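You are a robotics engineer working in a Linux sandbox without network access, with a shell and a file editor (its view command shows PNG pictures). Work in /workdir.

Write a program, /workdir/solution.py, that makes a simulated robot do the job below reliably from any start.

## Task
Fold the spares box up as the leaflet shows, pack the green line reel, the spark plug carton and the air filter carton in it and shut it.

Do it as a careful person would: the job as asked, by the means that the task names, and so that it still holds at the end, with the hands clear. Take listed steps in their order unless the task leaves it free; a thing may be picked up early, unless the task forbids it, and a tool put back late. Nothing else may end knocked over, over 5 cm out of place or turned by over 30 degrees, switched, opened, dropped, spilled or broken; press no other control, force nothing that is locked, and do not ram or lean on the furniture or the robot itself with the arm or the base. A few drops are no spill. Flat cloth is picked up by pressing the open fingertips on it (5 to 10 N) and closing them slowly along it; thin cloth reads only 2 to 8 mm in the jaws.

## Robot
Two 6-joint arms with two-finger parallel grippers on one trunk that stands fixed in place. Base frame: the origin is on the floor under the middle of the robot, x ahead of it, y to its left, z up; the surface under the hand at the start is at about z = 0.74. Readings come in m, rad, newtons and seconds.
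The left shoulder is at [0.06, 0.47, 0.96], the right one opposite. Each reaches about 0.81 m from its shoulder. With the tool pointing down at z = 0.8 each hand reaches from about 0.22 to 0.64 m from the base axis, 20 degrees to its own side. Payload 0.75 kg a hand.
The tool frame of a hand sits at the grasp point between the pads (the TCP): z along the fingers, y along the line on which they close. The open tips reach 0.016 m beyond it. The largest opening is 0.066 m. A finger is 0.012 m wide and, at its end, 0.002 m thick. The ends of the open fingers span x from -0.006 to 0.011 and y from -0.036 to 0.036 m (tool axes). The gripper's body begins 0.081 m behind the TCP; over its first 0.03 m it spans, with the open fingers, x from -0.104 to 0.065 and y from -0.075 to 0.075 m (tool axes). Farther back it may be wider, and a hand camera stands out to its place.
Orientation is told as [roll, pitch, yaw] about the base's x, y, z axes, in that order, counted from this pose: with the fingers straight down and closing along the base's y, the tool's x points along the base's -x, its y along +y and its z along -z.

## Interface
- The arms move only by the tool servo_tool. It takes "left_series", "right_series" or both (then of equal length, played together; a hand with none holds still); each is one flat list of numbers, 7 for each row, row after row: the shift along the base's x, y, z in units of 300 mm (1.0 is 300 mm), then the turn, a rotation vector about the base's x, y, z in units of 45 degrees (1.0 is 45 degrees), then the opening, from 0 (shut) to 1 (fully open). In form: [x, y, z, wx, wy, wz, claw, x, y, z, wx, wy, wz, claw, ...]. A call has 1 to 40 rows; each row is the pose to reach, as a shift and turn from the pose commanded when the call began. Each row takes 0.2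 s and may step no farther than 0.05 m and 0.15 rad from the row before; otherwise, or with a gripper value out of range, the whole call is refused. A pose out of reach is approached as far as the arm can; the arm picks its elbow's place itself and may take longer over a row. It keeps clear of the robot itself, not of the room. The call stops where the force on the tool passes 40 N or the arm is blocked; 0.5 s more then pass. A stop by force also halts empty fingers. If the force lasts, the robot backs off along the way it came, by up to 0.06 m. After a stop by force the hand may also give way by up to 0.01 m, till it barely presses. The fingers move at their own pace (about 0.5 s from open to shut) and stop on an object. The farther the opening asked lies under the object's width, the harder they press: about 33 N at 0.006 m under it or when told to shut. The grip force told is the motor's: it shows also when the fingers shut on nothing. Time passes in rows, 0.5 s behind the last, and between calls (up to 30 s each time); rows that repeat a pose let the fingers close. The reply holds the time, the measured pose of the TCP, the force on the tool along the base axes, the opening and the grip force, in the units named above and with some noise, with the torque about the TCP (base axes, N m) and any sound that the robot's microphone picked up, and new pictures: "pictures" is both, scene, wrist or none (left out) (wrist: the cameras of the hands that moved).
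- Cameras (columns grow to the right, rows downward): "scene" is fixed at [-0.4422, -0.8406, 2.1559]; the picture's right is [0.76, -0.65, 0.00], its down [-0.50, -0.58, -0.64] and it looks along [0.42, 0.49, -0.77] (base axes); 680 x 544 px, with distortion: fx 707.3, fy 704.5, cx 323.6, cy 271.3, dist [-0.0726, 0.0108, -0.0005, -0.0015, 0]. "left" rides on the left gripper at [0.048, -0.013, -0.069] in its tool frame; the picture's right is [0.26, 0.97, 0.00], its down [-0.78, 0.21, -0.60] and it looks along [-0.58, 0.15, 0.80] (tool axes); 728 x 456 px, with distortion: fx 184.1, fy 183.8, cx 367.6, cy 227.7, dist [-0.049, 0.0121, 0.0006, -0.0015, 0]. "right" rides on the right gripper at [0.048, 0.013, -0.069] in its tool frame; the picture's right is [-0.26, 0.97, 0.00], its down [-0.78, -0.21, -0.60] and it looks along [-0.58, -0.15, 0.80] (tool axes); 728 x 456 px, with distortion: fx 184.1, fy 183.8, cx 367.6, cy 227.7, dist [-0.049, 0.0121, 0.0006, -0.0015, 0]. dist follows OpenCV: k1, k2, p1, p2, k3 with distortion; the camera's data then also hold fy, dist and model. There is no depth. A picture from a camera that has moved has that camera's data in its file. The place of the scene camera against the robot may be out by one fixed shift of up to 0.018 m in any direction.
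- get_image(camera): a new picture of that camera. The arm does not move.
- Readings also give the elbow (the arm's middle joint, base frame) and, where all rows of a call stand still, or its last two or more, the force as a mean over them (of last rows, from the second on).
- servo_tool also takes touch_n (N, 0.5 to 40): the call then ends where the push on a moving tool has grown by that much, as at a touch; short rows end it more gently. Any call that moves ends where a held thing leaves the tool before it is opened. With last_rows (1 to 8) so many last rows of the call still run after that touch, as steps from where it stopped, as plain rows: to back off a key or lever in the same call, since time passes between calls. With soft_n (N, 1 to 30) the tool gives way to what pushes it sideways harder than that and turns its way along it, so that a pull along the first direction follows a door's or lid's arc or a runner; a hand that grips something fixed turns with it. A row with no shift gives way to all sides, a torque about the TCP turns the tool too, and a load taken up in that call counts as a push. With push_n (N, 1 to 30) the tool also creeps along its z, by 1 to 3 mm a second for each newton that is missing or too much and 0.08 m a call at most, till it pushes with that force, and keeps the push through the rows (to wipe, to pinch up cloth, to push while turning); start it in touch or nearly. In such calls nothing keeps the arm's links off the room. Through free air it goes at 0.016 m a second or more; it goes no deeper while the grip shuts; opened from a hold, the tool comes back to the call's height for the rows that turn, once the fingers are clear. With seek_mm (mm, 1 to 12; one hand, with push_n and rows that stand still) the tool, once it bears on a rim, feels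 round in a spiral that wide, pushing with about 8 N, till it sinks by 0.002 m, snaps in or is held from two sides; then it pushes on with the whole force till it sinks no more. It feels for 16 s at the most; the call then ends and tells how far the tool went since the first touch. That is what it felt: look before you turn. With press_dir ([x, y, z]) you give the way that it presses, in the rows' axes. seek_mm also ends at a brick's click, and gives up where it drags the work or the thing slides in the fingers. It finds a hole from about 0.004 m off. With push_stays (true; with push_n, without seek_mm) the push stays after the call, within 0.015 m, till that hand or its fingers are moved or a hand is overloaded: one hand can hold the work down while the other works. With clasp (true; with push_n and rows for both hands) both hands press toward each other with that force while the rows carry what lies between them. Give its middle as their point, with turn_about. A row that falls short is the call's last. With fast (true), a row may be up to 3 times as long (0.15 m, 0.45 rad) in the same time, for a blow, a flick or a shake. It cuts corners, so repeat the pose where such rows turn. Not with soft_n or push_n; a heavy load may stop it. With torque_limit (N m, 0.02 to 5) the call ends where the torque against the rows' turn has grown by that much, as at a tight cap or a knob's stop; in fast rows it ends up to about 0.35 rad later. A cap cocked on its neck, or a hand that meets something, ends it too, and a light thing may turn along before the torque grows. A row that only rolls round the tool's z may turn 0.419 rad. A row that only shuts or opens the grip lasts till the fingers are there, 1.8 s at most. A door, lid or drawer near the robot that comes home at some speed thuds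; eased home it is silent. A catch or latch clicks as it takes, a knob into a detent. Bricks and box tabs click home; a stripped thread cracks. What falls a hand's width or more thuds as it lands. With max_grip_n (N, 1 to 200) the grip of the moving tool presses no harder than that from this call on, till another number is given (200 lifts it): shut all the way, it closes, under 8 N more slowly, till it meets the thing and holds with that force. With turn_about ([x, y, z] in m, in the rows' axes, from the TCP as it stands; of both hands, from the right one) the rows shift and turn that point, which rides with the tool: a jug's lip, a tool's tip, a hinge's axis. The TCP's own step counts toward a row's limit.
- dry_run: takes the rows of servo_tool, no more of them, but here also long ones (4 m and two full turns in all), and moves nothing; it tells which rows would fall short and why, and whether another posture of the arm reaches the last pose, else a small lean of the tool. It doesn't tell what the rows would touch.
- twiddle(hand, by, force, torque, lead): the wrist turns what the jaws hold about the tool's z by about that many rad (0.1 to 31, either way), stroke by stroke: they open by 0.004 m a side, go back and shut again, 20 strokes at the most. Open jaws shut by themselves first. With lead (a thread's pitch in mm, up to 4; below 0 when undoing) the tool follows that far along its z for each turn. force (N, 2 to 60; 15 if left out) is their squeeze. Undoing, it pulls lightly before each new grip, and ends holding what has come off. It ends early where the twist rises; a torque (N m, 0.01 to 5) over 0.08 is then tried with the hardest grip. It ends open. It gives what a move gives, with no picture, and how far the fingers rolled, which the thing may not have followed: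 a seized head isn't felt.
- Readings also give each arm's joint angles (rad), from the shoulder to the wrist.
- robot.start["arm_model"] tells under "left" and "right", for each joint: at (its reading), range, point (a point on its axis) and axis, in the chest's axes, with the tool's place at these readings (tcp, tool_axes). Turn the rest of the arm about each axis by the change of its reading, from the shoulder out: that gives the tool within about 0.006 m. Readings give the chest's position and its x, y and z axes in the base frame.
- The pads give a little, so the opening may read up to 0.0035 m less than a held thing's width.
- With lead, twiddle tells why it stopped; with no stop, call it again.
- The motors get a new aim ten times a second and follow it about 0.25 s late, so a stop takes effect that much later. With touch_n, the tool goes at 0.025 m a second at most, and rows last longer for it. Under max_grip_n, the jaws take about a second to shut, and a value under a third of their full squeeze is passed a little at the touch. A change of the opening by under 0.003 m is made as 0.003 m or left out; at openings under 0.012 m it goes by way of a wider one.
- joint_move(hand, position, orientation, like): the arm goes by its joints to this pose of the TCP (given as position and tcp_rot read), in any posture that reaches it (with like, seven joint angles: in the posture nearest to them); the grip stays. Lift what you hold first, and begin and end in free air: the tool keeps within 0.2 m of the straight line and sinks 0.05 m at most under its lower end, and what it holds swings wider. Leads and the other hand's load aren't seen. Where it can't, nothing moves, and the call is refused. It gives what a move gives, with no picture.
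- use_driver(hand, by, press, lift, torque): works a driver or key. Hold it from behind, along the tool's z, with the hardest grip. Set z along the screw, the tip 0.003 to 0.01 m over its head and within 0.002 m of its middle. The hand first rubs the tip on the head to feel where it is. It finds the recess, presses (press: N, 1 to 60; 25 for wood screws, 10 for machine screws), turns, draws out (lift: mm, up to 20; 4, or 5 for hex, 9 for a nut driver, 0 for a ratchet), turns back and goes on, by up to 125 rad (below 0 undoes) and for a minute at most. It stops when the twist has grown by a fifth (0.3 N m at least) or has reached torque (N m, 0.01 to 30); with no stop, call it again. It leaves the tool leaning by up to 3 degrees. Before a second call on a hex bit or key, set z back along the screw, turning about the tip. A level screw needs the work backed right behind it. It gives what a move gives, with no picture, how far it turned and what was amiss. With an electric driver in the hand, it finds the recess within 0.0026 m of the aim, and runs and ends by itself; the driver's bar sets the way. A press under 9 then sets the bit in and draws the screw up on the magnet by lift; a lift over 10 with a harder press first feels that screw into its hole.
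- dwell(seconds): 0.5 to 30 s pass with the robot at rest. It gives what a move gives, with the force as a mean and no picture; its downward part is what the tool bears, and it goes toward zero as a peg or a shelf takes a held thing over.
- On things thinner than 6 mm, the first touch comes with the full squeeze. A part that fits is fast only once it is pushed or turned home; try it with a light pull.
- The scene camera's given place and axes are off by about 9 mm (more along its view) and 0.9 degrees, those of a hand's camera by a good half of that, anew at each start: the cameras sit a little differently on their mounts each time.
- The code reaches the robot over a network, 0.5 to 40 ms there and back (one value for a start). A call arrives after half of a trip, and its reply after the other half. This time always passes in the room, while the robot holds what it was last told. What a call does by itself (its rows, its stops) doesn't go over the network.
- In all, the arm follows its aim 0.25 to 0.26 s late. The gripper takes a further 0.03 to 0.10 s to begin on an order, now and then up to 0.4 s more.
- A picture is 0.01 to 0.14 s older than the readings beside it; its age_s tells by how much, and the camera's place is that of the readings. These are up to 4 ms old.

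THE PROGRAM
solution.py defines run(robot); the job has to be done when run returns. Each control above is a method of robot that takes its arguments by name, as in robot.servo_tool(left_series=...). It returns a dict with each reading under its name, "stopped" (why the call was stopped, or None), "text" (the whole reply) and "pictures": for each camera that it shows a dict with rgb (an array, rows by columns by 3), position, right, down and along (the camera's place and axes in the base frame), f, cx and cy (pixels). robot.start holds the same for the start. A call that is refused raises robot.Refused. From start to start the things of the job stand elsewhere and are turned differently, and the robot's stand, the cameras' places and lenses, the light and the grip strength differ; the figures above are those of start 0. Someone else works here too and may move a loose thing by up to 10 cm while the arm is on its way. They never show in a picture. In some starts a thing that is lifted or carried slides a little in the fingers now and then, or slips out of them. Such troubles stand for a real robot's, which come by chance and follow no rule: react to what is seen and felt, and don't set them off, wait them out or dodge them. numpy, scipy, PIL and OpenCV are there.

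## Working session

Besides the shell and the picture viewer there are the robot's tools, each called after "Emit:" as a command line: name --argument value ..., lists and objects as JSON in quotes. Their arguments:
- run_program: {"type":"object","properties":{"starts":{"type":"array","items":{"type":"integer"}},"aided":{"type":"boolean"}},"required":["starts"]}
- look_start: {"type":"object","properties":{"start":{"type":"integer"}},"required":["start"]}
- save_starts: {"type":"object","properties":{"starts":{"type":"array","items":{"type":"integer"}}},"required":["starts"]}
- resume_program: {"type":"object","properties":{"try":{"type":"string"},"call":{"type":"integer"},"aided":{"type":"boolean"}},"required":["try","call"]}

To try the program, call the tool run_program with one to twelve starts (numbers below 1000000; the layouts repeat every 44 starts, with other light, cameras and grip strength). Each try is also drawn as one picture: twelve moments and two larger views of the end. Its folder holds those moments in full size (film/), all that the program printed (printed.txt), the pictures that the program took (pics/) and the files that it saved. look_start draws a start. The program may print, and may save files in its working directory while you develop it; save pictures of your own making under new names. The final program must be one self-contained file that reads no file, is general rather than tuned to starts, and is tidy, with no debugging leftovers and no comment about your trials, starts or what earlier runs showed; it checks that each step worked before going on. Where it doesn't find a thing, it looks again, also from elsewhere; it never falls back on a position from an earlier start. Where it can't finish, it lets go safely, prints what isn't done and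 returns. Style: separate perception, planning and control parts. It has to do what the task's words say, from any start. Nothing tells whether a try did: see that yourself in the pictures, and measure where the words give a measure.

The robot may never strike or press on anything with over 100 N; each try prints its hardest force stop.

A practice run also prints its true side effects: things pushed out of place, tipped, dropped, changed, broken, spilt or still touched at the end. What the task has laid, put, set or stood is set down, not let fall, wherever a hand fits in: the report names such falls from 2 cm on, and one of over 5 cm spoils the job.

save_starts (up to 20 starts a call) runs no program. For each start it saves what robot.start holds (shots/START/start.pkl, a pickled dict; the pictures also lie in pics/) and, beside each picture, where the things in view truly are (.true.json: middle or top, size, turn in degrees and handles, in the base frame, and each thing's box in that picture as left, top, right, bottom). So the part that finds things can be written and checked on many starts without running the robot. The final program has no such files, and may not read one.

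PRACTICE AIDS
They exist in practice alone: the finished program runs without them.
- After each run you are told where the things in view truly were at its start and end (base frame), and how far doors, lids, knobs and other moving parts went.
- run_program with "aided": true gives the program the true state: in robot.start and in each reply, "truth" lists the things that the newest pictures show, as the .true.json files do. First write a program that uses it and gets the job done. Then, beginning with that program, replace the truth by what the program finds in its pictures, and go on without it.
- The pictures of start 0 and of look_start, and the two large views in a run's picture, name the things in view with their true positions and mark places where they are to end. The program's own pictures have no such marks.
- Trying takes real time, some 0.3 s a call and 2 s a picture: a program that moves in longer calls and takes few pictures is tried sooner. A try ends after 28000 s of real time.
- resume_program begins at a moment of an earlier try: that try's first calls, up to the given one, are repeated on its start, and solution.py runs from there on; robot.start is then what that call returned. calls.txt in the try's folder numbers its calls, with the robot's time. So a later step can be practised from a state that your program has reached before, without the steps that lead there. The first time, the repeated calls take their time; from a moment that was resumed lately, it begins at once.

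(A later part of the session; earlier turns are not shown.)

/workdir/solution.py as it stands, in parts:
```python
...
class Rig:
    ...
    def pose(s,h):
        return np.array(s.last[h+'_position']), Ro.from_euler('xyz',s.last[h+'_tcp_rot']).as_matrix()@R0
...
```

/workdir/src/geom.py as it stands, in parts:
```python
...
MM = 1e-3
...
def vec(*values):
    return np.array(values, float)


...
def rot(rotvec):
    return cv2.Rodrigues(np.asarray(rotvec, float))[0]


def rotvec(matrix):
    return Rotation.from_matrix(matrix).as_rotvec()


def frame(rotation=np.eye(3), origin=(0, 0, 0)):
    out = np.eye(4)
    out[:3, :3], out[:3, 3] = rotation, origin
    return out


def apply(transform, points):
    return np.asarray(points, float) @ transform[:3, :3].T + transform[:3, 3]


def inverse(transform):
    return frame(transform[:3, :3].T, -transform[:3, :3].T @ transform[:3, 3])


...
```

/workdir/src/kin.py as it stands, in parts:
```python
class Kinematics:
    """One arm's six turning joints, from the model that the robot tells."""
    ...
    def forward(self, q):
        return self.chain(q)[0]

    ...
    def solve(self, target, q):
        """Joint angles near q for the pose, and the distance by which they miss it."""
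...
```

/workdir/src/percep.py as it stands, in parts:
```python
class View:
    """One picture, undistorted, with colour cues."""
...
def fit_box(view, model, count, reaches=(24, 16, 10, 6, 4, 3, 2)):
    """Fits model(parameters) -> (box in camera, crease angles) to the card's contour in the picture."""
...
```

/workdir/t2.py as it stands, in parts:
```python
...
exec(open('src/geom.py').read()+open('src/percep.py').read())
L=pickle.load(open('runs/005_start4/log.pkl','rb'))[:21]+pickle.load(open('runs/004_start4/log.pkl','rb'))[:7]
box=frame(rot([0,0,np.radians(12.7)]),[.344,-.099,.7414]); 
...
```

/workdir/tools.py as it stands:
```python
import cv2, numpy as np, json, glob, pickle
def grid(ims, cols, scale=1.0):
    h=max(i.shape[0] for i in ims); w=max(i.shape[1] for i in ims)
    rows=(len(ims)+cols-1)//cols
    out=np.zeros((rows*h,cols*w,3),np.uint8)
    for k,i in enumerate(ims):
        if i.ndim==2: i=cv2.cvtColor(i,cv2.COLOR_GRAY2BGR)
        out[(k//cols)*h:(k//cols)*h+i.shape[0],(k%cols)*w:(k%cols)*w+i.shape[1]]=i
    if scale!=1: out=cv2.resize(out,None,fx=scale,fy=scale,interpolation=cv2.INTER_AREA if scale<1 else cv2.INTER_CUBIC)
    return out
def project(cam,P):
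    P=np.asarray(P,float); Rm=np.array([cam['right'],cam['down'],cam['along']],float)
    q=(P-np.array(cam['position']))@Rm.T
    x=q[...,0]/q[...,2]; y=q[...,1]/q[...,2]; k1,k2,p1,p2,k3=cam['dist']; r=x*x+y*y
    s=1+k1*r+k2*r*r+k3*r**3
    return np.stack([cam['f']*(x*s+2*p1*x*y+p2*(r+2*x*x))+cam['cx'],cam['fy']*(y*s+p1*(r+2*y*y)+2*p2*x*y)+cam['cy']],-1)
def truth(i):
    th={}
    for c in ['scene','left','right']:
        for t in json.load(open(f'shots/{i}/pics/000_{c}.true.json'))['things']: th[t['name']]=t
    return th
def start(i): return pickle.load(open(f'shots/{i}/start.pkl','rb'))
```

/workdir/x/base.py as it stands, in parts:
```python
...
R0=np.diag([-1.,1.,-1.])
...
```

Emit:
run_program --starts '[4,9]'

```text
start 4: the program ran to its end; ended at 61 s after 61 calls; force stops 0; side effects: none; picture: runs/006_start4/film.png
truly, at the start (base frame, m): spares box middle [0.344, -0.099, 0.741], turned -167.0 degrees; green line reel middle [0.259, 0.156, 0.749], turned -105.0 degrees; spares box inside top [0.344, -0.101, 0.743], turned -167.0 degrees; spark plug carton middle [0.339, 0.193, 0.749], turned -78.0 degrees; air filter carton middle [0.423, 0.146, 0.748], turned -80.0 degrees; spares box inner wall middle [0.312, 0.043, 0.741], turned to 0.0 degrees (shut 90.0, open 0.0); spares box wall top middle [0.318, 0.018, 0.741], turned to -0.0 degrees (shut 90.0, open 0.0); spares box front wall middle [0.324, -0.007, 0.741], turned to -0.0 degrees (shut 90.0, open 0.0); spares box left front ear middle [0.425, 0.018, 0.741], turned to -0.0 degrees (shut 90.0, open 0.0); spares box right front ear middle [0.221, -0.028, 0.741], turned to -0.0 degrees (shut 90.0, open 0.0); spares box right side middle [0.242, -0.122,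 0.741], turned to 0.0 degrees (shut 90.0, open 0.0); spares box right back ear middle [0.263, -0.213, 0.741], turned to 0.0 degrees (shut 90.0, open 0.0); spares box left side middle [0.446, -0.077, 0.741], turned to 0.0 degrees (shut 90.0, open 0.0); spares box back wall middle [0.364, -0.191, 0.741], turned to -0.0 degrees (shut 90.0, open 0.0); spares box right lid wing middle [0.293, -0.301, 0.741], turned to 0.0 degrees (shut 90.0, open 0.0); spares box left back ear middle [0.466, -0.168, 0.741], turned to 0.0 degrees (shut 90.0, open 0.0)
truly, at the end (base frame, m): spares box middle [0.344, -0.099, 0.741], turned -167.0 degrees; green line reel middle [0.259, 0.156, 0.749], turned -105.0 degrees; spares box inside top [0.344, -0.101, 0.743], turned -167.0 degrees; spark plug carton middle [0.339, 0.193, 0.749], turned -78.0 degrees; air filter carton middle [0.423, 0.146, 0.748], turned -80.0 degrees; spares box back wall middle [0.364, -0.191, 0.741], turned to -0.0 degrees (shut 90.0, open 0.0); spares box right back ear middle [0.263, -0.213, 0.741], turned to 0.0 degrees (shut 90.0, open 0.0); spares box lid middle [0.384, -0.278, 0.741], turned to -0.0 degrees (shut 90.0, open 0.0); spares box right lid wing middle [0.293, -0.301, 0.741], turned to 0.0 degrees (shut 90.0, open 0.0); spares box right side middle [0.242, -0.122, 0.741], turned to 0.0 degrees (shut 90.0, open 0.0); spares box left back ear middle [0.466, -0.168, 0.741], turned to 0.0 degrees (shut 90.0, open 0.0); spares box left lid wing middle [0.476, -0.261, 0.741], turned to 0.0 degrees (shut 90.0, open 0.0); spares box lid flap middle [0.402, -0.361, 0.741], turned to 0.0 degrees (shut 90.0, open 0.0); spares box left side middle [0.446, -0.077, 0.741], turned to 0.0 degrees (shut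 90.0, open 0.0); spares box inner wall middle [0.312, 0.043, 0.741], turned to 0.0 degrees (shut 90.0, open 0.0); spares box wall top middle [0.318, 0.018, 0.741], turned to -0.0 degrees (shut 90.0, open 0.0)
truly, parts that move: spares box inner wall turns from 90 (shut) to 0 (open) degrees: 0 at the start, 0 to 0 on the way, 0 at the end; spares box wall top turns from 90 (shut) to 0 (open) degrees: -0 at the start, -0 to -0 on the way, -0 at the end; spares box front wall turns from 90 (shut) to 0 (open) degrees: -0 at the start, -0 to -0 on the way, -0 at the end; spares box left front ear turns from 90 (shut) to 0 (open) degrees: -0 at the start, -0 to -0 on the way, -0 at the end; spares box right front ear turns from 90 (shut) to 0 (open) degrees: -0 at the start, -0 to -0 on the way, -0 at the end; spares box right side turns from 90 (shut) to 0 (open) degrees: 0 at the start, 0 to 0 on the way, 0 at the end; spares box right back ear turns from 90 (shut) to 0 (open) degrees: 0 at the start, 0 to 0 on the way, 0 at the end; spares box left side turns from 90 (shut) to 0 (open) degrees: 0 at the start, 0 to 0 on the way, 0 at the end

start 9: the program ran to its end; ended at 62 s after 61 calls; force stops 0; side effects: none; picture: runs/006_start9/film.png
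truly, at the start (base frame, m): spares box middle [0.371, -0.195, 0.741], turned -176.0 degrees; green line reel middle [0.293, 0.111, 0.749], turned -118.0 degrees; spares box inside top [0.371, -0.197, 0.743], turned -176.0 degrees; spark plug carton middle [0.37, 0.153, 0.749], turned -113.0 degrees; air filter carton middle [0.46, 0.116, 0.748], turned -76.0 degrees; spares box back wall middle [0.377, -0.289, 0.741], turned to -0.0 degrees (shut 90.0, open 0.0); spares box right side middle [0.267, -0.202, 0.741], turned to 0.0 degrees (shut 90.0, open 0.0); spares box right back ear middle [0.273, -0.296, 0.741], turned to 0.0 degrees (shut 90.0, open 0.0); spares box front wall middle [0.364, -0.101, 0.741], turned to -0.0 degrees (shut 90.0, open 0.0); spares box left side middle [0.475, -0.188, 0.741], turned to 0.0 degrees (shut 90.0, open 0.0); spares box left back ear middle [0.481, -0.282, 0.741], turned to 0.0 degrees (shut 90.0, open 0.0); spares box lid middle [0.383, -0.378, 0.741], turned to -0.0 degrees (shut 90.0, open 0.0); spares box right front ear middle [0.26, -0.106, 0.741], turned to -0.0 degrees (shut 90.0, open 0.0); spares box wall top middle [0.363, -0.075, 0.741], turned to -0.0 degrees (shut 90.0, open 0.0); spares box right lid wing middle [0.289, -0.387, 0.741], turned to 0.0 degrees (shut 90.0, open 0.0); spares box inner wall middle [0.361, -0.05, 0.741], turned to 0.0 degrees (shut 90.0, open 0.0)
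truly, at the end (base frame, m): spares box middle [0.371, -0.195, 0.741], turned -176.0 degrees; green line reel middle [0.293, 0.111, 0.749], turned -118.0 degrees; spares box inside top [0.371, -0.197, 0.743], turned -176.0 degrees; spark plug carton middle [0.37, 0.153, 0.749], turned -113.0 degrees; air filter carton middle [0.46, 0.116, 0.748], turned -76.0 degrees; spares box right side middle [0.267, -0.202, 0.741], turned to 0.0 degrees (shut 90.0, open 0.0); spares box back wall middle [0.377, -0.289, 0.741], turned to -0.0 degrees (shut 90.0, open 0.0); spares box right back ear middle [0.273, -0.296, 0.741], turned to 0.0 degrees (shut 90.0, open 0.0); spares box front wall middle [0.364, -0.101, 0.741], turned to -0.0 degrees (shut 90.0, open 0.0); spares box right front ear middle [0.26, -0.106, 0.741], turned to -0.0 degrees (shut 90.0, open 0.0); spares box wall top middle [0.363, -0.075, 0.741], turned to -0.0 degrees (shut 90.0, open 0.0); spares box left side middle [0.475, -0.188, 0.741], turned to 0.0 degrees (shut 90.0, open 0.0); spares box inner wall middle [0.361, -0.05, 0.741], turned to 0.0 degrees (shut 90.0, open 0.0); spares box left back ear middle [0.481, -0.282, 0.741], turned to 0.0 degrees (shut 90.0, open 0.0); spares box lid middle [0.383, -0.378, 0.741], turned to -0.0 degrees (shut 90.0, open 0.0); spares box left front ear middle [0.468, -0.092, 0.741], turned to -0.0 degrees (shut 90.0, open 0.0)
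truly, parts that move: spares box back wall turns from 90 (shut) to 0 (open) degrees: -0 at the start, -0 to -0 on the way, -0 at the end; spares box right side turns from 90 (shut) to 0 (open) degrees: 0 at the start, 0 to 0 on the way, 0 at the end; spares box right back ear turns from 90 (shut) to 0 (open) degrees: 0 at the start, 0 to 0 on the way, 0 at the end; spares box front wall turns from 90 (shut) to 0 (open) degrees: -0 at the start, -0 to -0 on the way, -0 at the end; spares box left side turns from 90 (shut) to 0 (open) degrees: 0 at the start, 0 to 0 on the way, 0 at the end; spares box left back ear turns from 90 (shut) to 0 (open) degrees: 0 at the start, 0 to 0 on the way, 0 at the end; spares box lid turns from 90 (shut) to 0 (open) degrees: -0 at the start, -0 to -0 on the way, -0 at the end; spares box right front ear turns from 90 (shut) to 0 (open) degrees: -0 at the start, -0 to -0 on the way, -0 at the end
```

```bash
cd /workdir; cat > t3.py <<'E'
from tools import *
np.set_printoptions(precision=1,suppress=True,linewidth=200)
U=[0,1,3,4,5,6]
img=np.full((2*2*200,6*260,3),255,np.uint8)
for a,f in enumerate(['runs/006_start4','runs/006_start9']):
  m,out=pickle.load(open(f+'/fr.pkl','rb'))
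  for b,h in enumerate(('left','right')):
    qc=np.array([o[0][h] for o in out]); qa=np.array([o[1][h+'_joint angles'] for o in out])[:,U]; qb=np.array([o[2][h+'_joint angles'] for o in out])[:,U]
    want=(qc[1:]-qb[:-1])*1000; err=(qa[1:]-qc[1:])*1000
    print(f,h,'creep',np.abs(qb-qa)[4::5].mean(0)*1000)
    for j in range(6):
        ox,oy=j*260+130,(a*2+b)*200+100
        cv2.line(img,(ox-120,oy),(ox+120,oy),(180,180,180)); cv2.line(img,(ox,oy-95),(ox,oy+95),(180,180,180))
        for t in(-10,10): cv2.line(img,(ox-120,oy+t*4),(ox+120,oy+t*4),(230,200,200))
        for w,e in zip(want[:,j],err[:,j]): cv2.circle(img,(int(ox+np.clip(w*1.5,-120,120)),int(oy-e*4)),2,(0,0,255),-1)
cv2.imwrite('v/a.png',img)
E
python3 t3.py
```

```text
runs/006_start4 left creep [0.2 0.1 0.9 1.3 0.7 1.3]
runs/006_start4 right creep [0.2 0.3 0.9 0.6 1.1 1.7]
runs/006_start9 left creep [0.2 0.8 0.8 1.4 0.3 0.2]
runs/006_start9 right creep [0.2 0.7 2.1 1.2 1.3 0.9]
```

View /workdir/v/a.png

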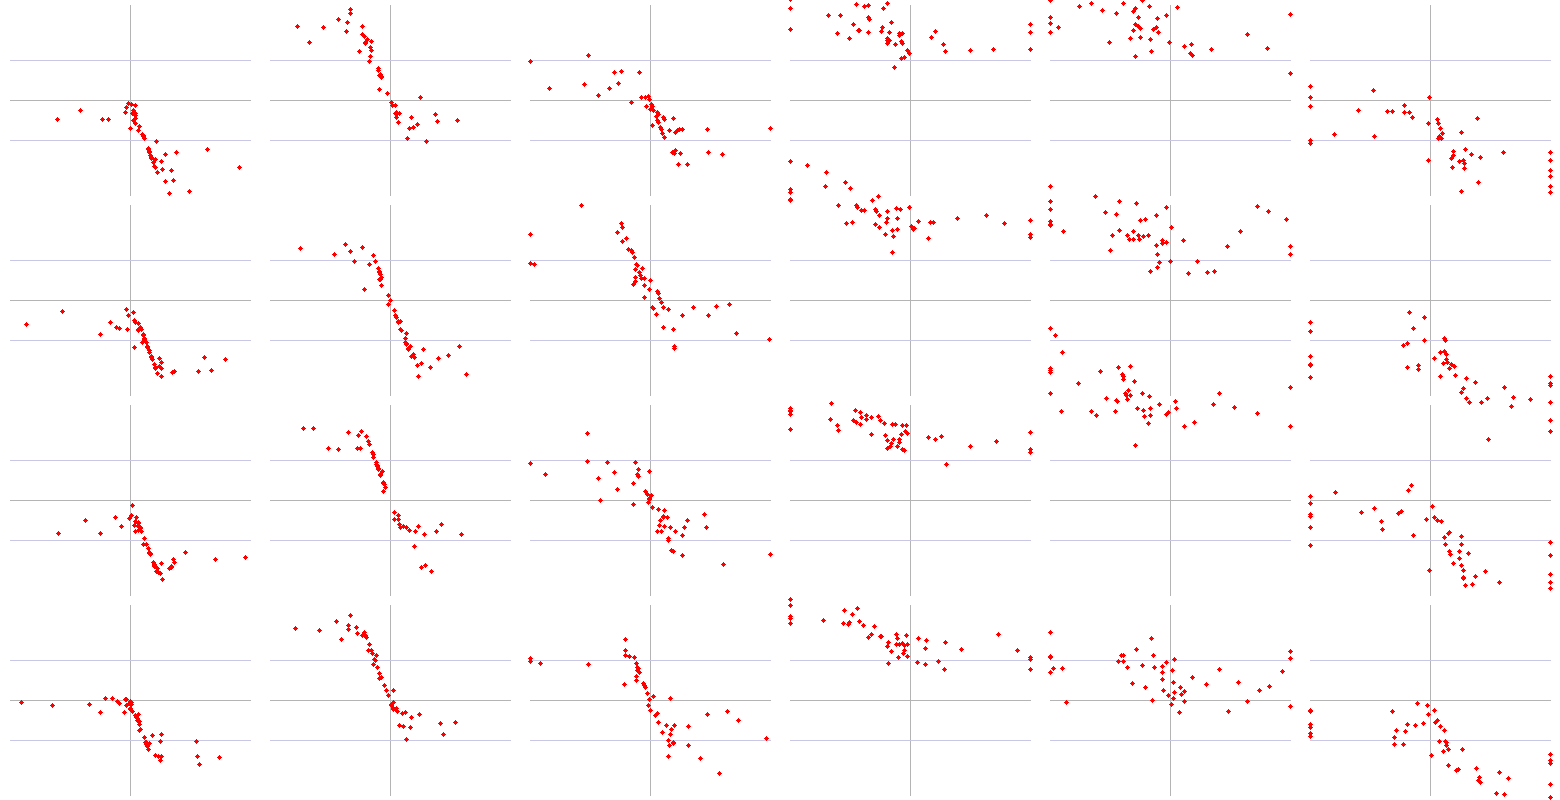

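```bash
cd /workdir; cat > t3.py <<'E'
from tools import *
exec(open('src/geom.py').read()+open('src/kin.py').read())
np.set_printoptions(precision=1,suppress=True,linewidth=200)
U=[0,1,3,4,5,6]; R0=np.diag([-1.,1,-1])
for a,f in enumerate(['runs/006_start4','runs/006_start9']):
  m,out=pickle.load(open(f+'/fr.pkl','rb'))
  for b,h in enumerate(('left','right')):
    K=Kinematics(m[h],frame(np.eye(3),[0,0,.96]))
    ik=lambda r: K.solve(frame(Rotation.from_euler('xyz',r[h+'_tcp_rot']).as_matrix()@R0,r[h+'_position']),np.array(r[h+'_joint angles'])[U])[0]
    qc=np.array([o[0][h] for o in out]); qa=np.array([ik(o[1]) for o in out]); qb=np.array([ik(o[2]) for o in out])
    d=(qa-np.array([o[1][h+'_joint angles'] for o in out])[:,U])*1000
    print(f,h,'ik-read',d.mean(0),d.std(0))
    mv=(qa[1:]-qb[:-1])*1000; err=(qa[1:]-qc[1:])*1000
    for n,s in (('+',1),('-',-1)):
      print('  ',n,' '.join('%5.1f±%.1f/%5.1f±%.1f |'%(err[(s*mv[:,j]>1.5)&(s*mv[:,j]<15),j].mean(),err[(s*mv[:,j]>1.5)&(s*mv[:,j]<15),j].std(),err[s*mv[:,j]>15,j].mean(),err[s*mv[:,j]>15,j].std()) for j in range(6)))
E
python3 t3.py
```

```text
runs/006_start4 left ik-read [-0.   0.2 -0.   0.3 -0.2 -0.1] [0.7 0.7 0.9 0.7 1.  0.9]
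   + -17.2±3.8/-16.9±4.0 |  -2.7±5.6/ -3.4±2.5 |  -8.4±5.0/ -9.6±3.0 |  16.1±4.3/ 14.6±2.3 |  19.2±4.3/ 16.5±5.9 | -14.8±3.2/-15.8±5.3 |
   -  -3.8±1.9/ -3.9±1.1 |  14.4±5.6/ 17.6±0.9 |  -2.1±4.5/  4.9±3.6 |  19.8±5.0/ 21.1±3.7 |  20.1±6.0/ 21.4±4.4 | -12.4±5.5/ -3.7±3.9 |
runs/006_start4 right ik-read [-0.1  0.2 -0.6  0.   0.3 -0.2] [0.7 0.8 0.9 0.8 1.  0.8]
   + -17.1±1.9/-15.9±1.3 |  -8.5±8.1/-15.3±2.5 |  -0.3±8.1/ -4.2±2.9 |  20.2±3.1/ 19.1±2.1 |  15.4±5.0/ 15.1±5.7 | -24.7±5.9/-25.5±3.6 |
   -  -6.8±3.1/ -6.2±1.8 |   5.6±6.1/ 12.4±0.9 |   6.6±5.0/ 14.2±6.4 |  24.2±3.0/ 26.5±4.7 |  17.3±4.3/ 19.8±4.4 | -15.1±4.4/-12.5±5.3 |
runs/006_start9 left ik-read [-0.1 -0.2  0.2 -0.1 -0.2  0.1] [0.7 0.8 1.1 0.9 1.2 0.9]
   + -16.9±1.2/-13.8±0.9 | -10.2±4.4/ -7.5±1.3 |  -6.2±5.0/ -9.0±4.3 |  15.5±2.2/ 14.2±2.6 |  26.0±4.8/ 22.2±2.8 | -13.4±4.9/-17.8±4.0 |
   -  -5.8±1.3/ -7.7±1.8 |  15.4±1.4/ 15.0±2.3 |   1.2±5.7/  7.1±4.5 |  20.7±1.8/ 20.9±2.3 |  25.5±5.1/ 30.3±7.0 |  -4.0±7.0/ -4.3±4.1 |
runs/006_start9 right ik-read [ 0.  -0.2  0.2 -0.   0.3  0. ] [0.6 0.8 0.9 0.8 1.  1. ]
   + -11.3±3.1/-13.6±2.0 |  -1.8±5.2/ -5.7±2.2 |  -4.4±6.6/ -8.9±5.7 |  13.3±2.4/ 11.7±2.9 |   4.7±4.9/  4.8±4.7 | -15.8±4.5/-19.6±4.4 |
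   -  -1.7±2.0/ -1.2±1.5 |  16.8±2.7/ 17.3±1.7 |   6.6±5.6/  8.9±0.5 |  16.1±3.4/ 21.2±2.2 |   5.4±4.7/  9.2±4.3 |  -7.5±5.2/ -7.3±2.8 |
```

```bash
cd /workdir
cat > src/arm.py <<'E'


TOOL_DOWN = np.diag([-1., 1., -1.])
FULL_OPENING = 0.066


def between(a, b, share):
    turn = rotvec(b[:3, :3] @ a[:3, :3].T)
    return frame(rot(turn * share) @ a[:3, :3], a[:3, 3] + (b[:3, 3] - a[:3, 3]) * share)


def gap(a, b):
    return np.linalg.norm(b[:3, 3] - a[:3, 3]), np.linalg.norm(rotvec(b[:3, :3] @ a[:3, :3].T))


class Arm:
    """Turns wanted poses into commands that make up for the joints' friction and sag."""

    SLACK = vec(5, 11, 7, 3, 2.5, 5.5) * 1e-3

    def __init__(self, name, start):
        self.name = name
        chest = frame(np.array(start['chest axes'], float).T, start['chest position'])
        self.kin = Kinematics(start['arm_model'][name], chest)
        self.read(start)
        self.command, self.aim = self.pose.copy(), self.q.copy()
        self.heading, self.sag = np.zeros(6), np.zeros(6)
        self.opening = min(self.width, FULL_OPENING)

    def read(self, reply):
        turn = Rotation.from_euler('xyz', reply[self.name + '_tcp_rot']).as_matrix()
        self.pose = frame(turn @ TOOL_DOWN, reply[self.name + '_position'])
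        self.q = self.kin.solve(self.pose, np.array(reply[self.name + '_joint angles'])[self.kin.USED])[0]
        self.width = reply[self.name + '_width']
        self.force = np.array(reply[self.name + '_contact_force'])

    def rows(self, joints, openings):
        """For each wanted posture: the pose to command, the opening, the posture and the joints' headings."""
        out, last, heading = [], self.aim, self.heading
        for q, opening in zip(joints, openings):
            heading = np.clip(heading + (q - last) / 1.5e-3, -1, 1)
            out.append((self.kin.forward(q + self.sag + self.SLACK * heading), opening, q, heading))
            last = q
        return out

    def learn_sag(self):
        lead = self.kin.solve(self.command, self.q)[0] - self.q
        self.sag += 0.6 * (np.abs(self.heading) > 0.9) * (lead - self.SLACK * self.heading - self.sag)
E
cat > x/base2.py <<'E'

import pickle
np.set_printoptions(precision=1,suppress=True,linewidth=200)
def rpy(r=0,p=0,y=0): return Rotation.from_euler('xyz',[r,p,y],degrees=True).as_matrix()@TOOL_DOWN
TIP=vec(.0025,0,.016)
CAMFIX={'right':vec(-5.3,-1.6,-2)*MM,'left':vec(0,0,0)*MM}
class Rig:
    def __init__(s,robot,sync=True):
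        s.r=robot; s.last=robot.start; s.n=0; s.log=[]
        s.arm={h:Arm(h,robot.start) for h in('left','right')}
        s.E={h:np.eye(4) for h in s.arm}; s.ang={}
        for h in s.arm:
            s.took(robot.joint_move(hand=h,position=robot.start[h+'_position'],orientation=robot.start[h+'_tcp_rot'],like=robot.start[h+'_joint angles']))
        s.box=None; s.update()
    def __getstate__(s): return {k:v for k,v in s.__dict__.items() if k not in('r','log')}
    def update(s):
        for x in s.last.get('truth') or []:
            if x['name']=='spares box': s.box=frame(rot([0,0,np.radians(x['yaw']-180)]),[*x['centre'][:2],.7414]); s.tb=x
            if 'now' in x:
                n=x['name'][11:]; sg=1 if n.startswith('left') else -1 if n.startswith('right') else 0
                n={'front wall':'front','wall top':'top','inner wall':'inner','back wall':'back','lid flap':'flap','lid wing':'wing'}.get(n.split(' ',1)[1] if sg else n,n.split(' ',1)[1] if sg else n)
                s.ang[(n,sg) if sg else n]=x['now']
    def took(s,r):
        s.last=r; s.n+=1
        for a in s.arm.values(): a.read(r)
        if r.get('pictures'): s.log.append((s.n,r)); s.update()
        if 'sound' in r: print('   SOUND',s.n,r['sound'])
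        return r
    def true(s,h): return s.arm[h].pose@s.E[h]
    def inbox(s,h): return inverse(s.box)@s.true(h)
    def P(s,p,R,w=0,finger=0):
        """pose (world) with finger tip at box point p (mm); R in box axes"""
        R=s.box[:3,:3]@R
        return frame(R,apply(s.box,vec(*p)*MM)-R@(TIP+vec(0,finger*w*MM/2,0))),w*MM
    def go(s,left=None,right=None,step=0.03,turn=0.11,pics='none',free=False,**kw):
        rows={}
        for h,way in(('left',left),('right',right)):
            if way is None: continue
            a=s.arm[h]; T=a.kin.forward(a.aim); w=a.opening; q=a.aim; Q=[];W=[]
            for T2,w2 in way:
                T2=T if T2 is None else T2@inverse(s.E[h]); w2=w if w2 is None else w2
                d,r=gap(T,T2); n=max(1,int(np.ceil(d/step)),int(np.ceil(r/turn)))
                for i in range(1,n+1):
                    q,miss=a.kin.solve(between(T,T2,i/n),q)
                    if miss>.002 and i==n: print('   IK miss',h,round(miss,3))
                    Q.append(q); W.append(w+(w2-w)*i/n)
                T,w=T2,w2
            rows[h]=a.rows(Q,W)
        n=max(len(r) for r in rows.values())
        for r in rows.values(): r+= [r[-1]]*(n-len(r))
        for k in range(0,n,40):
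            args={}
            for h,r in rows.items():
                C=s.arm[h].command
                args[h+'_series']=[float(x) for T,w,_,_ in r[k:k+40] for x in(*((T[:3,3]-C[:3,3])/0.3),*(rotvec(T[:3,:3]@C[:3,:3].T)/(np.pi/4)),np.clip(w/FULL_OPENING,0,1))]
            s.took(s.r.servo_tool(pictures=pics if k+40>=n else 'none',**args,**kw))
            st=s.last['stopped']
            for h,r in rows.items():
                a=s.arm[h]; r=r[k:k+40]; C=a.command
                if st:
                    i=min(len(r),int(st.split('row ')[1].split()[0].strip(':,')))-1
                    a.opening,a.heading=r[i][1],r[i][3]; a.aim=a.q.copy()
                    if 'measured one' in st: a.command=a.pose.copy()
                    else:
                        A0=r[i-1][0] if i else C; B=r[i][0]; d=B[:3,3]-A0[:3,3]
                        a.command=between(A0,B,(a.pose[:3,3]-A0[:3,3])@d/max(d@d,1e-9))
                else:
                    a.command,a.opening,a.aim,a.heading=r[-1]
                    if free: a.learn_sag()
            if st:
                if 'as much as was asked' not in st: print('   STOP',s.n,st[:110])
                break
        return s.last
    def settle(s,h,T,w=None,pics='none',n=2):
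        a=s.arm[h]; s.go(**{h:[(T,w)]},free=True)
        for i in range(n):
            d,r=gap(s.true(h),T)
            if d<.0008 and r<.008: break
            a.aim=a.q.copy(); s.go(**{h:[(T,w)]},free=True)
    def pic(s,c):
        r=s.r.get_image(camera=c); s.n+=1; s.log.append((s.n,r)); l=s.last; s.last=r; s.update(); s.last=l; return r['pictures'][c]
    def calib(s,h):
        v=View(s.pic(h)); a=s.arm[h]; mount=frame(np.eye(3),CAMFIX[h])@inverse(a.pose)@v.pose
        def E(x): return s.E[h]@frame(rot(x[3:]*.04),x[:3]*.008)
        f=fit_box(v,lambda x:(inverse(a.pose@E(x)@mount)@s.box,s.ang),6)
        s.E[h]=E(f['x']); print(s.n,'calib',h,s.E[h][:3,3]*1000,np.degrees(rotvec(s.E[h][:3,:3])),f['support'],'%.2f'%f['rms'])
    def show(s,h,tag=''):
        a=s.arm[h]; T=s.inbox(h); t=[apply(T,TIP+vec(0,f*a.width/2,0))*1000 for f in(1,-1)]
        print(s.n,tag,h[0],'tips',t[0],t[1] if a.width>.002 else '','err',s.box[:3,:3].T@(a.pose-a.kin.forward(a.aim))[:3,3]*1000,'F',s.box[:3,:3].T@a.force)
    def angles(s,tag=''):
        print('  ',s.n,tag,'box',s.tb['centre'],s.tb['yaw'],s.tb['tilt'],' '.join('%s=%.0f'%(k if isinstance(k,str) else k[0]+'+-'[k[1]<0],v) for k,v in s.ang.items() if abs(v)>.6))
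    def save(s,name=None):
        pickle.dump(s.log,open('log.pkl','wb'))
E
cat > x/e4.py <<'E'
def run(robot):
    g=Rig(robot); h='right'
    g.go(left=[(frame(rpy(),(.3,.3,1.0)),None)],right=[g.P((-100,0,70),rpy(0,0,90),62)],free=True)
    g.calib(h)
    R=rpy(0,0,90); R=rot([0,-np.radians(2.6),0])@R
    g.settle(h,*g.P((-134,0,12),R,62,1)); g.show(h); g.calib(h); g.settle(h,*g.P((-134,0,12),R,62,1)); g.show(h)
    g.go(right=[g.P((-134,0,-7),R,62,1)],step=.004,pics='both',max_grip_n=10); g.show(h,'down'); g.angles()
    for w in (58,55,52):
        g.go(right=[g.P((-72,0,-4.5),R,w,-1)]*3,pics='wrist'); g.show(h,'close'); g.angles()
    for t,w in ((3,52),(6,50),(10,47),(15,42),(20,35),(20,25),(20,15),(20,5),(20,0)):
        g.go(right=[g.P((-72,0,-4.5),rot([0,np.radians(t),0])@R,w,-1)]*2,pics='both'); g.show(h,'tilt%d'%t); g.angles()
    g.go(right=[g.P((-72,0,-4.5),rot([0,np.radians(20),0])@R,62,-1)]*2,pics='both'); g.angles()
    g.go(right=[g.P((-72,0,70),rot([0,np.radians(20),0])@R,62,-1)],pics='both'); g.angles()
    g.save()
E
cat > mk.sh <<'E'
#!/bin/bash
cd /workdir; cat src/geom.py src/percep.py src/kin.py src/arm.py x/base2.py "$@" > solution.py; python3 -m py_compile solution.py
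E
./mk.sh x/e4.py
```

```text
(no output)
```

Emit:
run_program --starts '[4]' --aided true

```text
start 4: the program ran to its end; ended at 26 s after 25 calls; force stops 0; side effects: none; picture: runs/007_start4/film.png
truly, at the start (base frame, m): spares box middle [0.344, -0.099, 0.741], turned -167.0 degrees; green line reel middle [0.259, 0.156, 0.749], turned -105.0 degrees; spares box inside top [0.344, -0.101, 0.743], turned -167.0 degrees; spark plug carton middle [0.339, 0.193, 0.749], turned -78.0 degrees; air filter carton middle [0.423, 0.146, 0.748], turned -80.0 degrees; spares box inner wall middle [0.312, 0.043, 0.741], turned to 0.0 degrees (shut 90.0, open 0.0); spares box wall top middle [0.318, 0.018, 0.741], turned to -0.0 degrees (shut 90.0, open 0.0); spares box front wall middle [0.324, -0.007, 0.741], turned to -0.0 degrees (shut 90.0, open 0.0); spares box left front ear middle [0.425, 0.018, 0.741], turned to -0.0 degrees (shut 90.0, open 0.0); spares box right front ear middle [0.221, -0.028, 0.741], turned to -0.0 degrees (shut 90.0, open 0.0); spares box right side middle [0.242, -0.122, 0.741], turned to 0.0 degrees (shut 90.0, open 0.0); spares box right back ear middle [0.263, -0.213, 0.741], turned to 0.0 degrees (shut 90.0, open 0.0); spares box left side middle [0.446, -0.077, 0.741], turned to 0.0 degrees (shut 90.0, open 0.0); spares box back wall middle [0.364, -0.191, 0.741], turned to -0.0 degrees (shut 90.0, open 0.0); spares box right lid wing middle [0.293, -0.301, 0.741], turned to 0.0 degrees (shut 90.0, open 0.0); spares box left back ear middle [0.466, -0.168, 0.741], turned to 0.0 degrees (shut 90.0, open 0.0)
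truly, at the end (base frame, m): spares box middle [0.349, -0.097, 0.742], turned -168.0 degrees; green line reel middle [0.259, 0.156, 0.749], turned -105.0 degrees; spares box inside top [0.35, -0.098, 0.743], turned -168.0 degrees; spark plug carton middle [0.339, 0.193, 0.749], turned -78.0 degrees; air filter carton middle [0.423, 0.146, 0.748], turned -80.0 degrees; spares box right side middle [0.248, -0.119, 0.742], turned to 0.1 degrees (shut 90.0, open 0.0); spares box right front ear middle [0.228, -0.024, 0.742], turned to 0.1 degrees (shut 90.0, open 0.0); spares box right back ear middle [0.267, -0.21, 0.742], turned to 0.1 degrees (shut 90.0, open 0.0); spares box front wall middle [0.33, -0.005, 0.742], turned to 0.0 degrees (shut 90.0, open 0.0); spares box back wall middle [0.369, -0.189, 0.742], turned to -0.0 degrees (shut 90.0, open 0.0); spares box wall top middle [0.324, 0.021, 0.742], turned to -0.0 degrees (shut 90.0, open 0.0); spares box inner wall middle [0.319, 0.046, 0.742], turned to -0.0 degrees (shut 90.0, open 0.0); spares box right lid wing middle [0.296, -0.298, 0.742], turned to 0.0 degrees (shut 90.0, open 0.0); spares box left side middle [0.451, -0.075, 0.742], turned to 0.0 degrees (shut 90.0, open 0.0); spares box lid middle [0.388, -0.276, 0.742], turned to -0.0 degrees (shut 90.0, open 0.0); spares box left front ear middle [0.431, 0.02, 0.742], turned to 0.0 degrees (shut 90.0, open 0.0)
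truly, parts that move: spares box inner wall turns from 90 (shut) to 0 (open) degrees: 0 at the start, 0 to 0 on the way, -0 at the end; spares box wall top turns from 90 (shut) to 0 (open) degrees: -0 at the start, -0 to -0 on the way, -0 at the end; spares box front wall turns from 90 (shut) to 0 (open) degrees: -0 at the start, -0 to -0 on the way, 0 at the end; spares box left front ear turns from 90 (shut) to 0 (open) degrees: -0 at the start, -0 to -0 on the way, 0 at the end; spares box right front ear turns from 90 (shut) to 0 (open) degrees: -0 at the start, -0 to 0.1 on the way, 0.1 at the end; spares box right side turns from 90 (shut) to 0 (open) degrees: 0 at the start, 0 to 0.1 on the way, 0.1 at the end; spares box right back ear turns from 90 (shut) to 0 (open) degrees: 0 at the start, 0 to 0.1 on the way, 0.1 at the end; spares box left side turns from 90 (shut) to 0 (open) degrees: 0 at the start, 0 to 0 on the way, 0 at the end
4 calib right [ 3.2 -1.1 -0.8] [ 0.8  0.4 -4.3] 136 0.40
7  r tips [-135.5   -1.8   11. ] [-72.6  -1.9  13.4] err [-0.9 -1.8 -1.2] F [-0.1 -0.8 -3.5]
8 calib right [ 2.9 -0.2  0.8] [ 1.   0.2 -4.5] 126 0.36
10  r tips [-134.9   -0.    12.3] [-72.   -0.1  15.2] err [-0.4 -0.   0.3] F [-1.4 -1.5 -2.3]
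11 down r tips [-133.4    2.6    4.2] [-70.5   2.5   7.4] err [ 1.   2.3 11.4] F [-0.9 -0.4  1.9]
   11  box [0.344, -0.099, 0.741] -167.0 0 
12 close r tips [-130.5    2.5    3.6] [-73.6   3.    6.2] err [-1.1  2.7 10.8] F [-4.1 -2.   5. ]
   12  box [0.344, -0.099, 0.741] -167.0 0 
13 close r tips [-128.8    2.5    3.7] [-74.8   3.2   6.2] err [-2.4  2.7 10.7] F [-5.  -3.   6.4]
   13  box [0.344, -0.099, 0.741] -167.0 0 
14 close r tips [-126.7    2.6    3.9] [-75.7   3.3   6.4] err [-3.4  2.9 10.8] F [-4.8 -3.4  5.6]
   14  box [0.344, -0.099, 0.741] -167.0 0 
15 tilt3 r tips [-124.6    0.3    4.6] [-73.6   0.6   4.2] err [-1.1  0.4  8.8] F [-2.7 -2.5  1.3]
   15  box [0.344, -0.099, 0.741] -167.0 0 
16 tilt6 r tips [-125.1    0.2    7.3] [-74.2   0.7   4.5] err [-2.8  0.4  9. ] F [-2.9 -2.1  0.9]
   16  box [0.344, -0.099, 0.741] -167.0 0 
17 tilt10 r tips [-120.9    0.9   11. ] [-73.3   1.2   5. ] err [-1.9  1.1  9.4] F [-3.1 -3.3  1.1]
   17  box [0.344, -0.099, 0.741] -167.0 0 
18 tilt15 r tips [-113.9    0.1   12.9] [-72.9   0.3   4.1] err [-1.   0.2  8.5] F [-2.8 -2.3  1.3]
   18  box [0.344, -0.099, 0.741] -167.0 0 
19 tilt20 r tips [-106.6    0.4   14.9] [-71.6   0.7   4. ] err [-0.5  0.5  8.8] F [-3.3 -2.5  1.7]
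   19  box [0.344, -0.099, 0.741] -167.0 0 
20 tilt20 r tips [-97.2   0.2  11. ] [-73.2   0.5   3.6] err [-1.4  0.4  8.1] F [-3.1 -2.   1.3]
   20  box [0.344, -0.099, 0.742] -167.0 0 
21 tilt20 r tips [-86.7  -0.1   8.8] [-71.3   0.    4. ] err [0.  0.  8.7] F [-4.1 -2.8  1.2]
   21  box [0.344, -0.099, 0.742] -167.0 0 
22 tilt20 r tips [-77.7  -2.1   4.9] [-73.5  -2.    3.6] err [-1.4 -0.7  8.1] F [-3.6 -3.   1.6]
   22  box [0.344, -0.099, 0.742] -168.0 0 
23 tilt20 r tips [-73.7  -0.5   4.1]  err [-1.7 -0.5  8.6] F [-4.2 -2.8  1.7]
   23  box [0.344, -0.099, 0.742] -168.0 0 
   24  box [0.35, -0.097, 0.742] -168.0 0 
   25  box [0.349, -0.097, 0.742] -168.0 0
```

```bash
cd /workdir; cat >> tools.py <<'E'
def lastrun(k=-1): return sorted(glob.glob('runs/*'))[k]
def sheet(cam,ns=None,run=None,crop=None,cols=4,scale=1,gamma=.75,flip=True):
    L=pickle.load(open((run or lastrun())+'/log.pkl','rb')); ims=[]
    for n,r in L:
        if cam in r['pictures'] and (ns is None or n in ns):
            im=r['pictures'][cam]['rgb'][...,::-1]
            if cam!='scene' and flip: im=im[::-1,::-1]
            if crop: im=im[crop[1]:crop[3],crop[0]:crop[2]]
            im=cv2.resize((255*(im/255.)**gamma).astype(np.uint8),None,fx=scale,fy=scale,interpolation=cv2.INTER_CUBIC if scale>1 else cv2.INTER_AREA)
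            cv2.putText(im,str(n),(4,18),0,.6,(0,0,255),2); ims.append(im)
    return grid(ims,min(cols,len(ims)))
def stack(*a):
    w=max(i.shape[1] for i in a); cv2.imwrite('v/a.png',np.vstack([np.pad(i,((0,0),(0,w-i.shape[1]),(0,0))) for i in a]))
E
python3 -c "
from tools import *
stack(sheet('right',[11,12,14,15],crop=(250,200,480,330),scale=1.6))"
```

```text
(no output)
```

View /workdir/v/a.png

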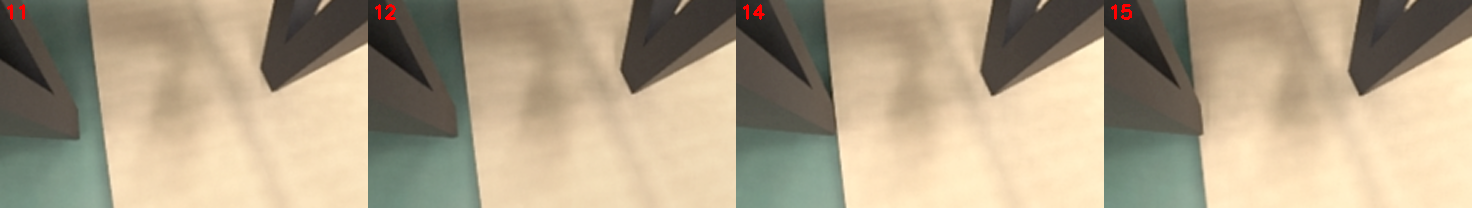

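```bash
cd /workdir; cat > t4.py <<'E'
from tools import *
import sys
for f in ['src/geom.py','src/percep.py','src/kin.py','src/arm.py','x/base2.py']: exec(open(f).read())
L=pickle.load(open(lastrun()+'/log.pkl','rb')); h='right'
box=frame(rot([0,0,np.radians(13)]),[.344,-.099,.7414])
E0=frame(rot(np.radians([1,.2,-4.5])),vec(2.9,-.2,.8)*MM)
for n,r in L:
    if h not in r['pictures']: continue
    v=View(r['pictures'][h])
    if h+'_position' in r: pose=frame(Rotation.from_euler('xyz',r[h+'_tcp_rot']).as_matrix()@TOOL_DOWN,r[h+'_position']); m=inverse(pose)@v.pose; w=r[h+'_width']
    else: continue
    mount=frame(np.eye(3),CAMFIX[h])@m
    E=lambda x:E0@frame(rot(x[3:]*.04),x[:3]*.008)
    f=fit_box(v,lambda x:(inverse(pose@E(x)@mount)@box,{}),6)
    T=inverse(box)@pose@E(f['x'])
    print(n,f['x'][:3]*8,np.degrees(f['x'][3:]*.04),[apply(T,TIP+vec(0,s*w/2,0))*1000 for s in(1,-1)],f['support'],'%.2f'%f['rms'],r[h+'_grasp_force'],np.sqrt(np.diag(f['spread']))[:3]*8)
E
python3 t4.py
```

```text
11 [-0.3 -0.1 -0.2] [ 0. -0. -0.] [array([-133.3,    2.9,    4.3]), array([-70.4,   2.8,   7.6])] 120 0.40 0.0 [1.3 0.2 0.6]
12 [ 0.1 -0.1  0. ] [ 0.  -0.1 -0. ] [array([-130.4,    2.4,    3.5]), array([-73.4,   2.9,   6.2])] 119 0.39 0.1 [1.2 0.2 0.6]
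13 [ 0.9 -0.2 -0.3] [-0.1 -0.1 -0.1] [array([-128.6,    1.5,    4. ]), array([-74.6,   2.3,   6.4])] 121 0.36 0.1 [1.2 0.2 0.6]
14 [ 1.  -0.4 -0.8] [-0.1 -0.1 -0.1] [array([-126.3,    1.6,    4.7]), array([-75.4,   2.4,   7. ])] 118 0.37 0.0 [1.2 0.2 0.6]
15 [ 1.3 -0.3 -0.7] [-0.1 -0.1 -0.1] [array([-124.2,   -1.1,    5.3]), array([-73.2,  -0.7,   4.8])] 113 0.35 0.1 [1.1 0.2 0.6]
16 [ 1.1 -0.7 -1. ] [-0.2  0.2 -0.1] [array([-124.4,   -1. ,    8.4]), array([-73.5,  -0.5,   5.4])] 102 0.35 0.0 [1.2 0.2 0.7]
17 [ 2.2 -1.  -1.8] [-0.4  0.4 -0.1] [array([-119.8,   -1.5,   12.8]), array([-72.2,  -1.1,   6.5])] 87 0.30 0.0 [1.7 0.3 0.9]
18 [ 3.5 -1.4 -2.1] [-0.6  0.5 -0.1] [array([-112.2,   -3.6,   14.9]), array([-71.3,  -3.4,   5.7])] 82 0.23 0.1 [1.6 0.3 0.9]
19 [ 2.2 -1.5 -1.8] [-0.4  0.8  0.1] [array([-104.7,   -2. ,   16.3]), array([-69.8,  -1.8,   5.2])] 72 0.24 0.0 [2.1 0.4 1.2]
20 [ 0.4 -0.8 -0.2] [0.  0.6 0.4] [array([-96.4,  -0.3,  11. ]), array([-72.4,  -0.1,   3.5])] 63 0.18 0.1 [2.5 0.6 1.5]
21 [ 1.  -0.9  0.3] [0.2 0.3 0.5] [array([-86. ,  -1.2,   8.2]), array([-70.6,  -1.2,   3.4])] 60 0.27 0.0 [2.4 0.7 1.5]
22 [ 2.5 -0.5  0.7] [ 0.1 -0.   0.6] [array([-77.5,  -3.3,   4.1]), array([-73.3,  -3.3,   2.8])] 46 0.34 0.1 [4.3 1.7 2.7]
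23 [ 1.4 -0.2  1.4] [ 0.4 -0.   0.6] [array([-73.8,  -0.7,   2.6]), array([-73.8,  -0.7,   2.6])] 43 0.29 17.1 [1.2 0.9 1.4]
24 [4.  4.7 0.1] [-0.3  1.  -0.3] [array([-133.6,   -1. ,   23.1]), array([-74.1,  -1.5,   4.6])] 92 0.28 0.0 [1.7 0.2 2.4]
25 [3.7 5.  1.9] [ 0.2  0.3 -0. ] [array([-131.8,   -0.2,   95.1]), array([-72.4,  -0.8,  76.9])] 123 0.39 0.0 [1.2 0.4 1.1]
```

```bash
cd /workdir; cat > x/e5.py <<'E'
def run(robot):
    g=Rig(robot); h='right'; a=g.arm[h]
    def sh(t):
        print(g.n,t,'z%.1f'%(g.inbox(h)[2,3]*1000-16),'cmd-pos',(a.command-a.pose)[:3,3]*1000,'err',(a.q-a.aim)*1000,'sag',a.sag*1000,'h',np.round(a.heading).astype(int),'F',a.force)
    sh('')
    g.go(right=[g.P((-30,0,70),rpy(0,0,90),0)],free=True); sh('')
    for z in (30,40,12,12,14):
        g.go(right=[g.P((-30,0,z),rpy(0,0,90),0)],free=True); sh(z)
    for z in (4,0,-4,-8,-12,-8,-4,0,4,8,12):
        g.go(right=[g.P((-30,0,z),rpy(0,0,90),0)],step=.004); sh(z)
    g.go(right=[g.P((-30,0,-7),rpy(0,0,90),0)],step=.004); sh(-7)
    g.go(right=[(None,None)]*3,push_n=8,push_stays=True); sh('push')
    print(g.last['text'][-300:])
    g.go(right=[g.P((-30,0,20),rpy(0,0,90),0)],step=.004); sh(20)
E
./mk.sh x/e5.py
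```

```text
(no output)
```

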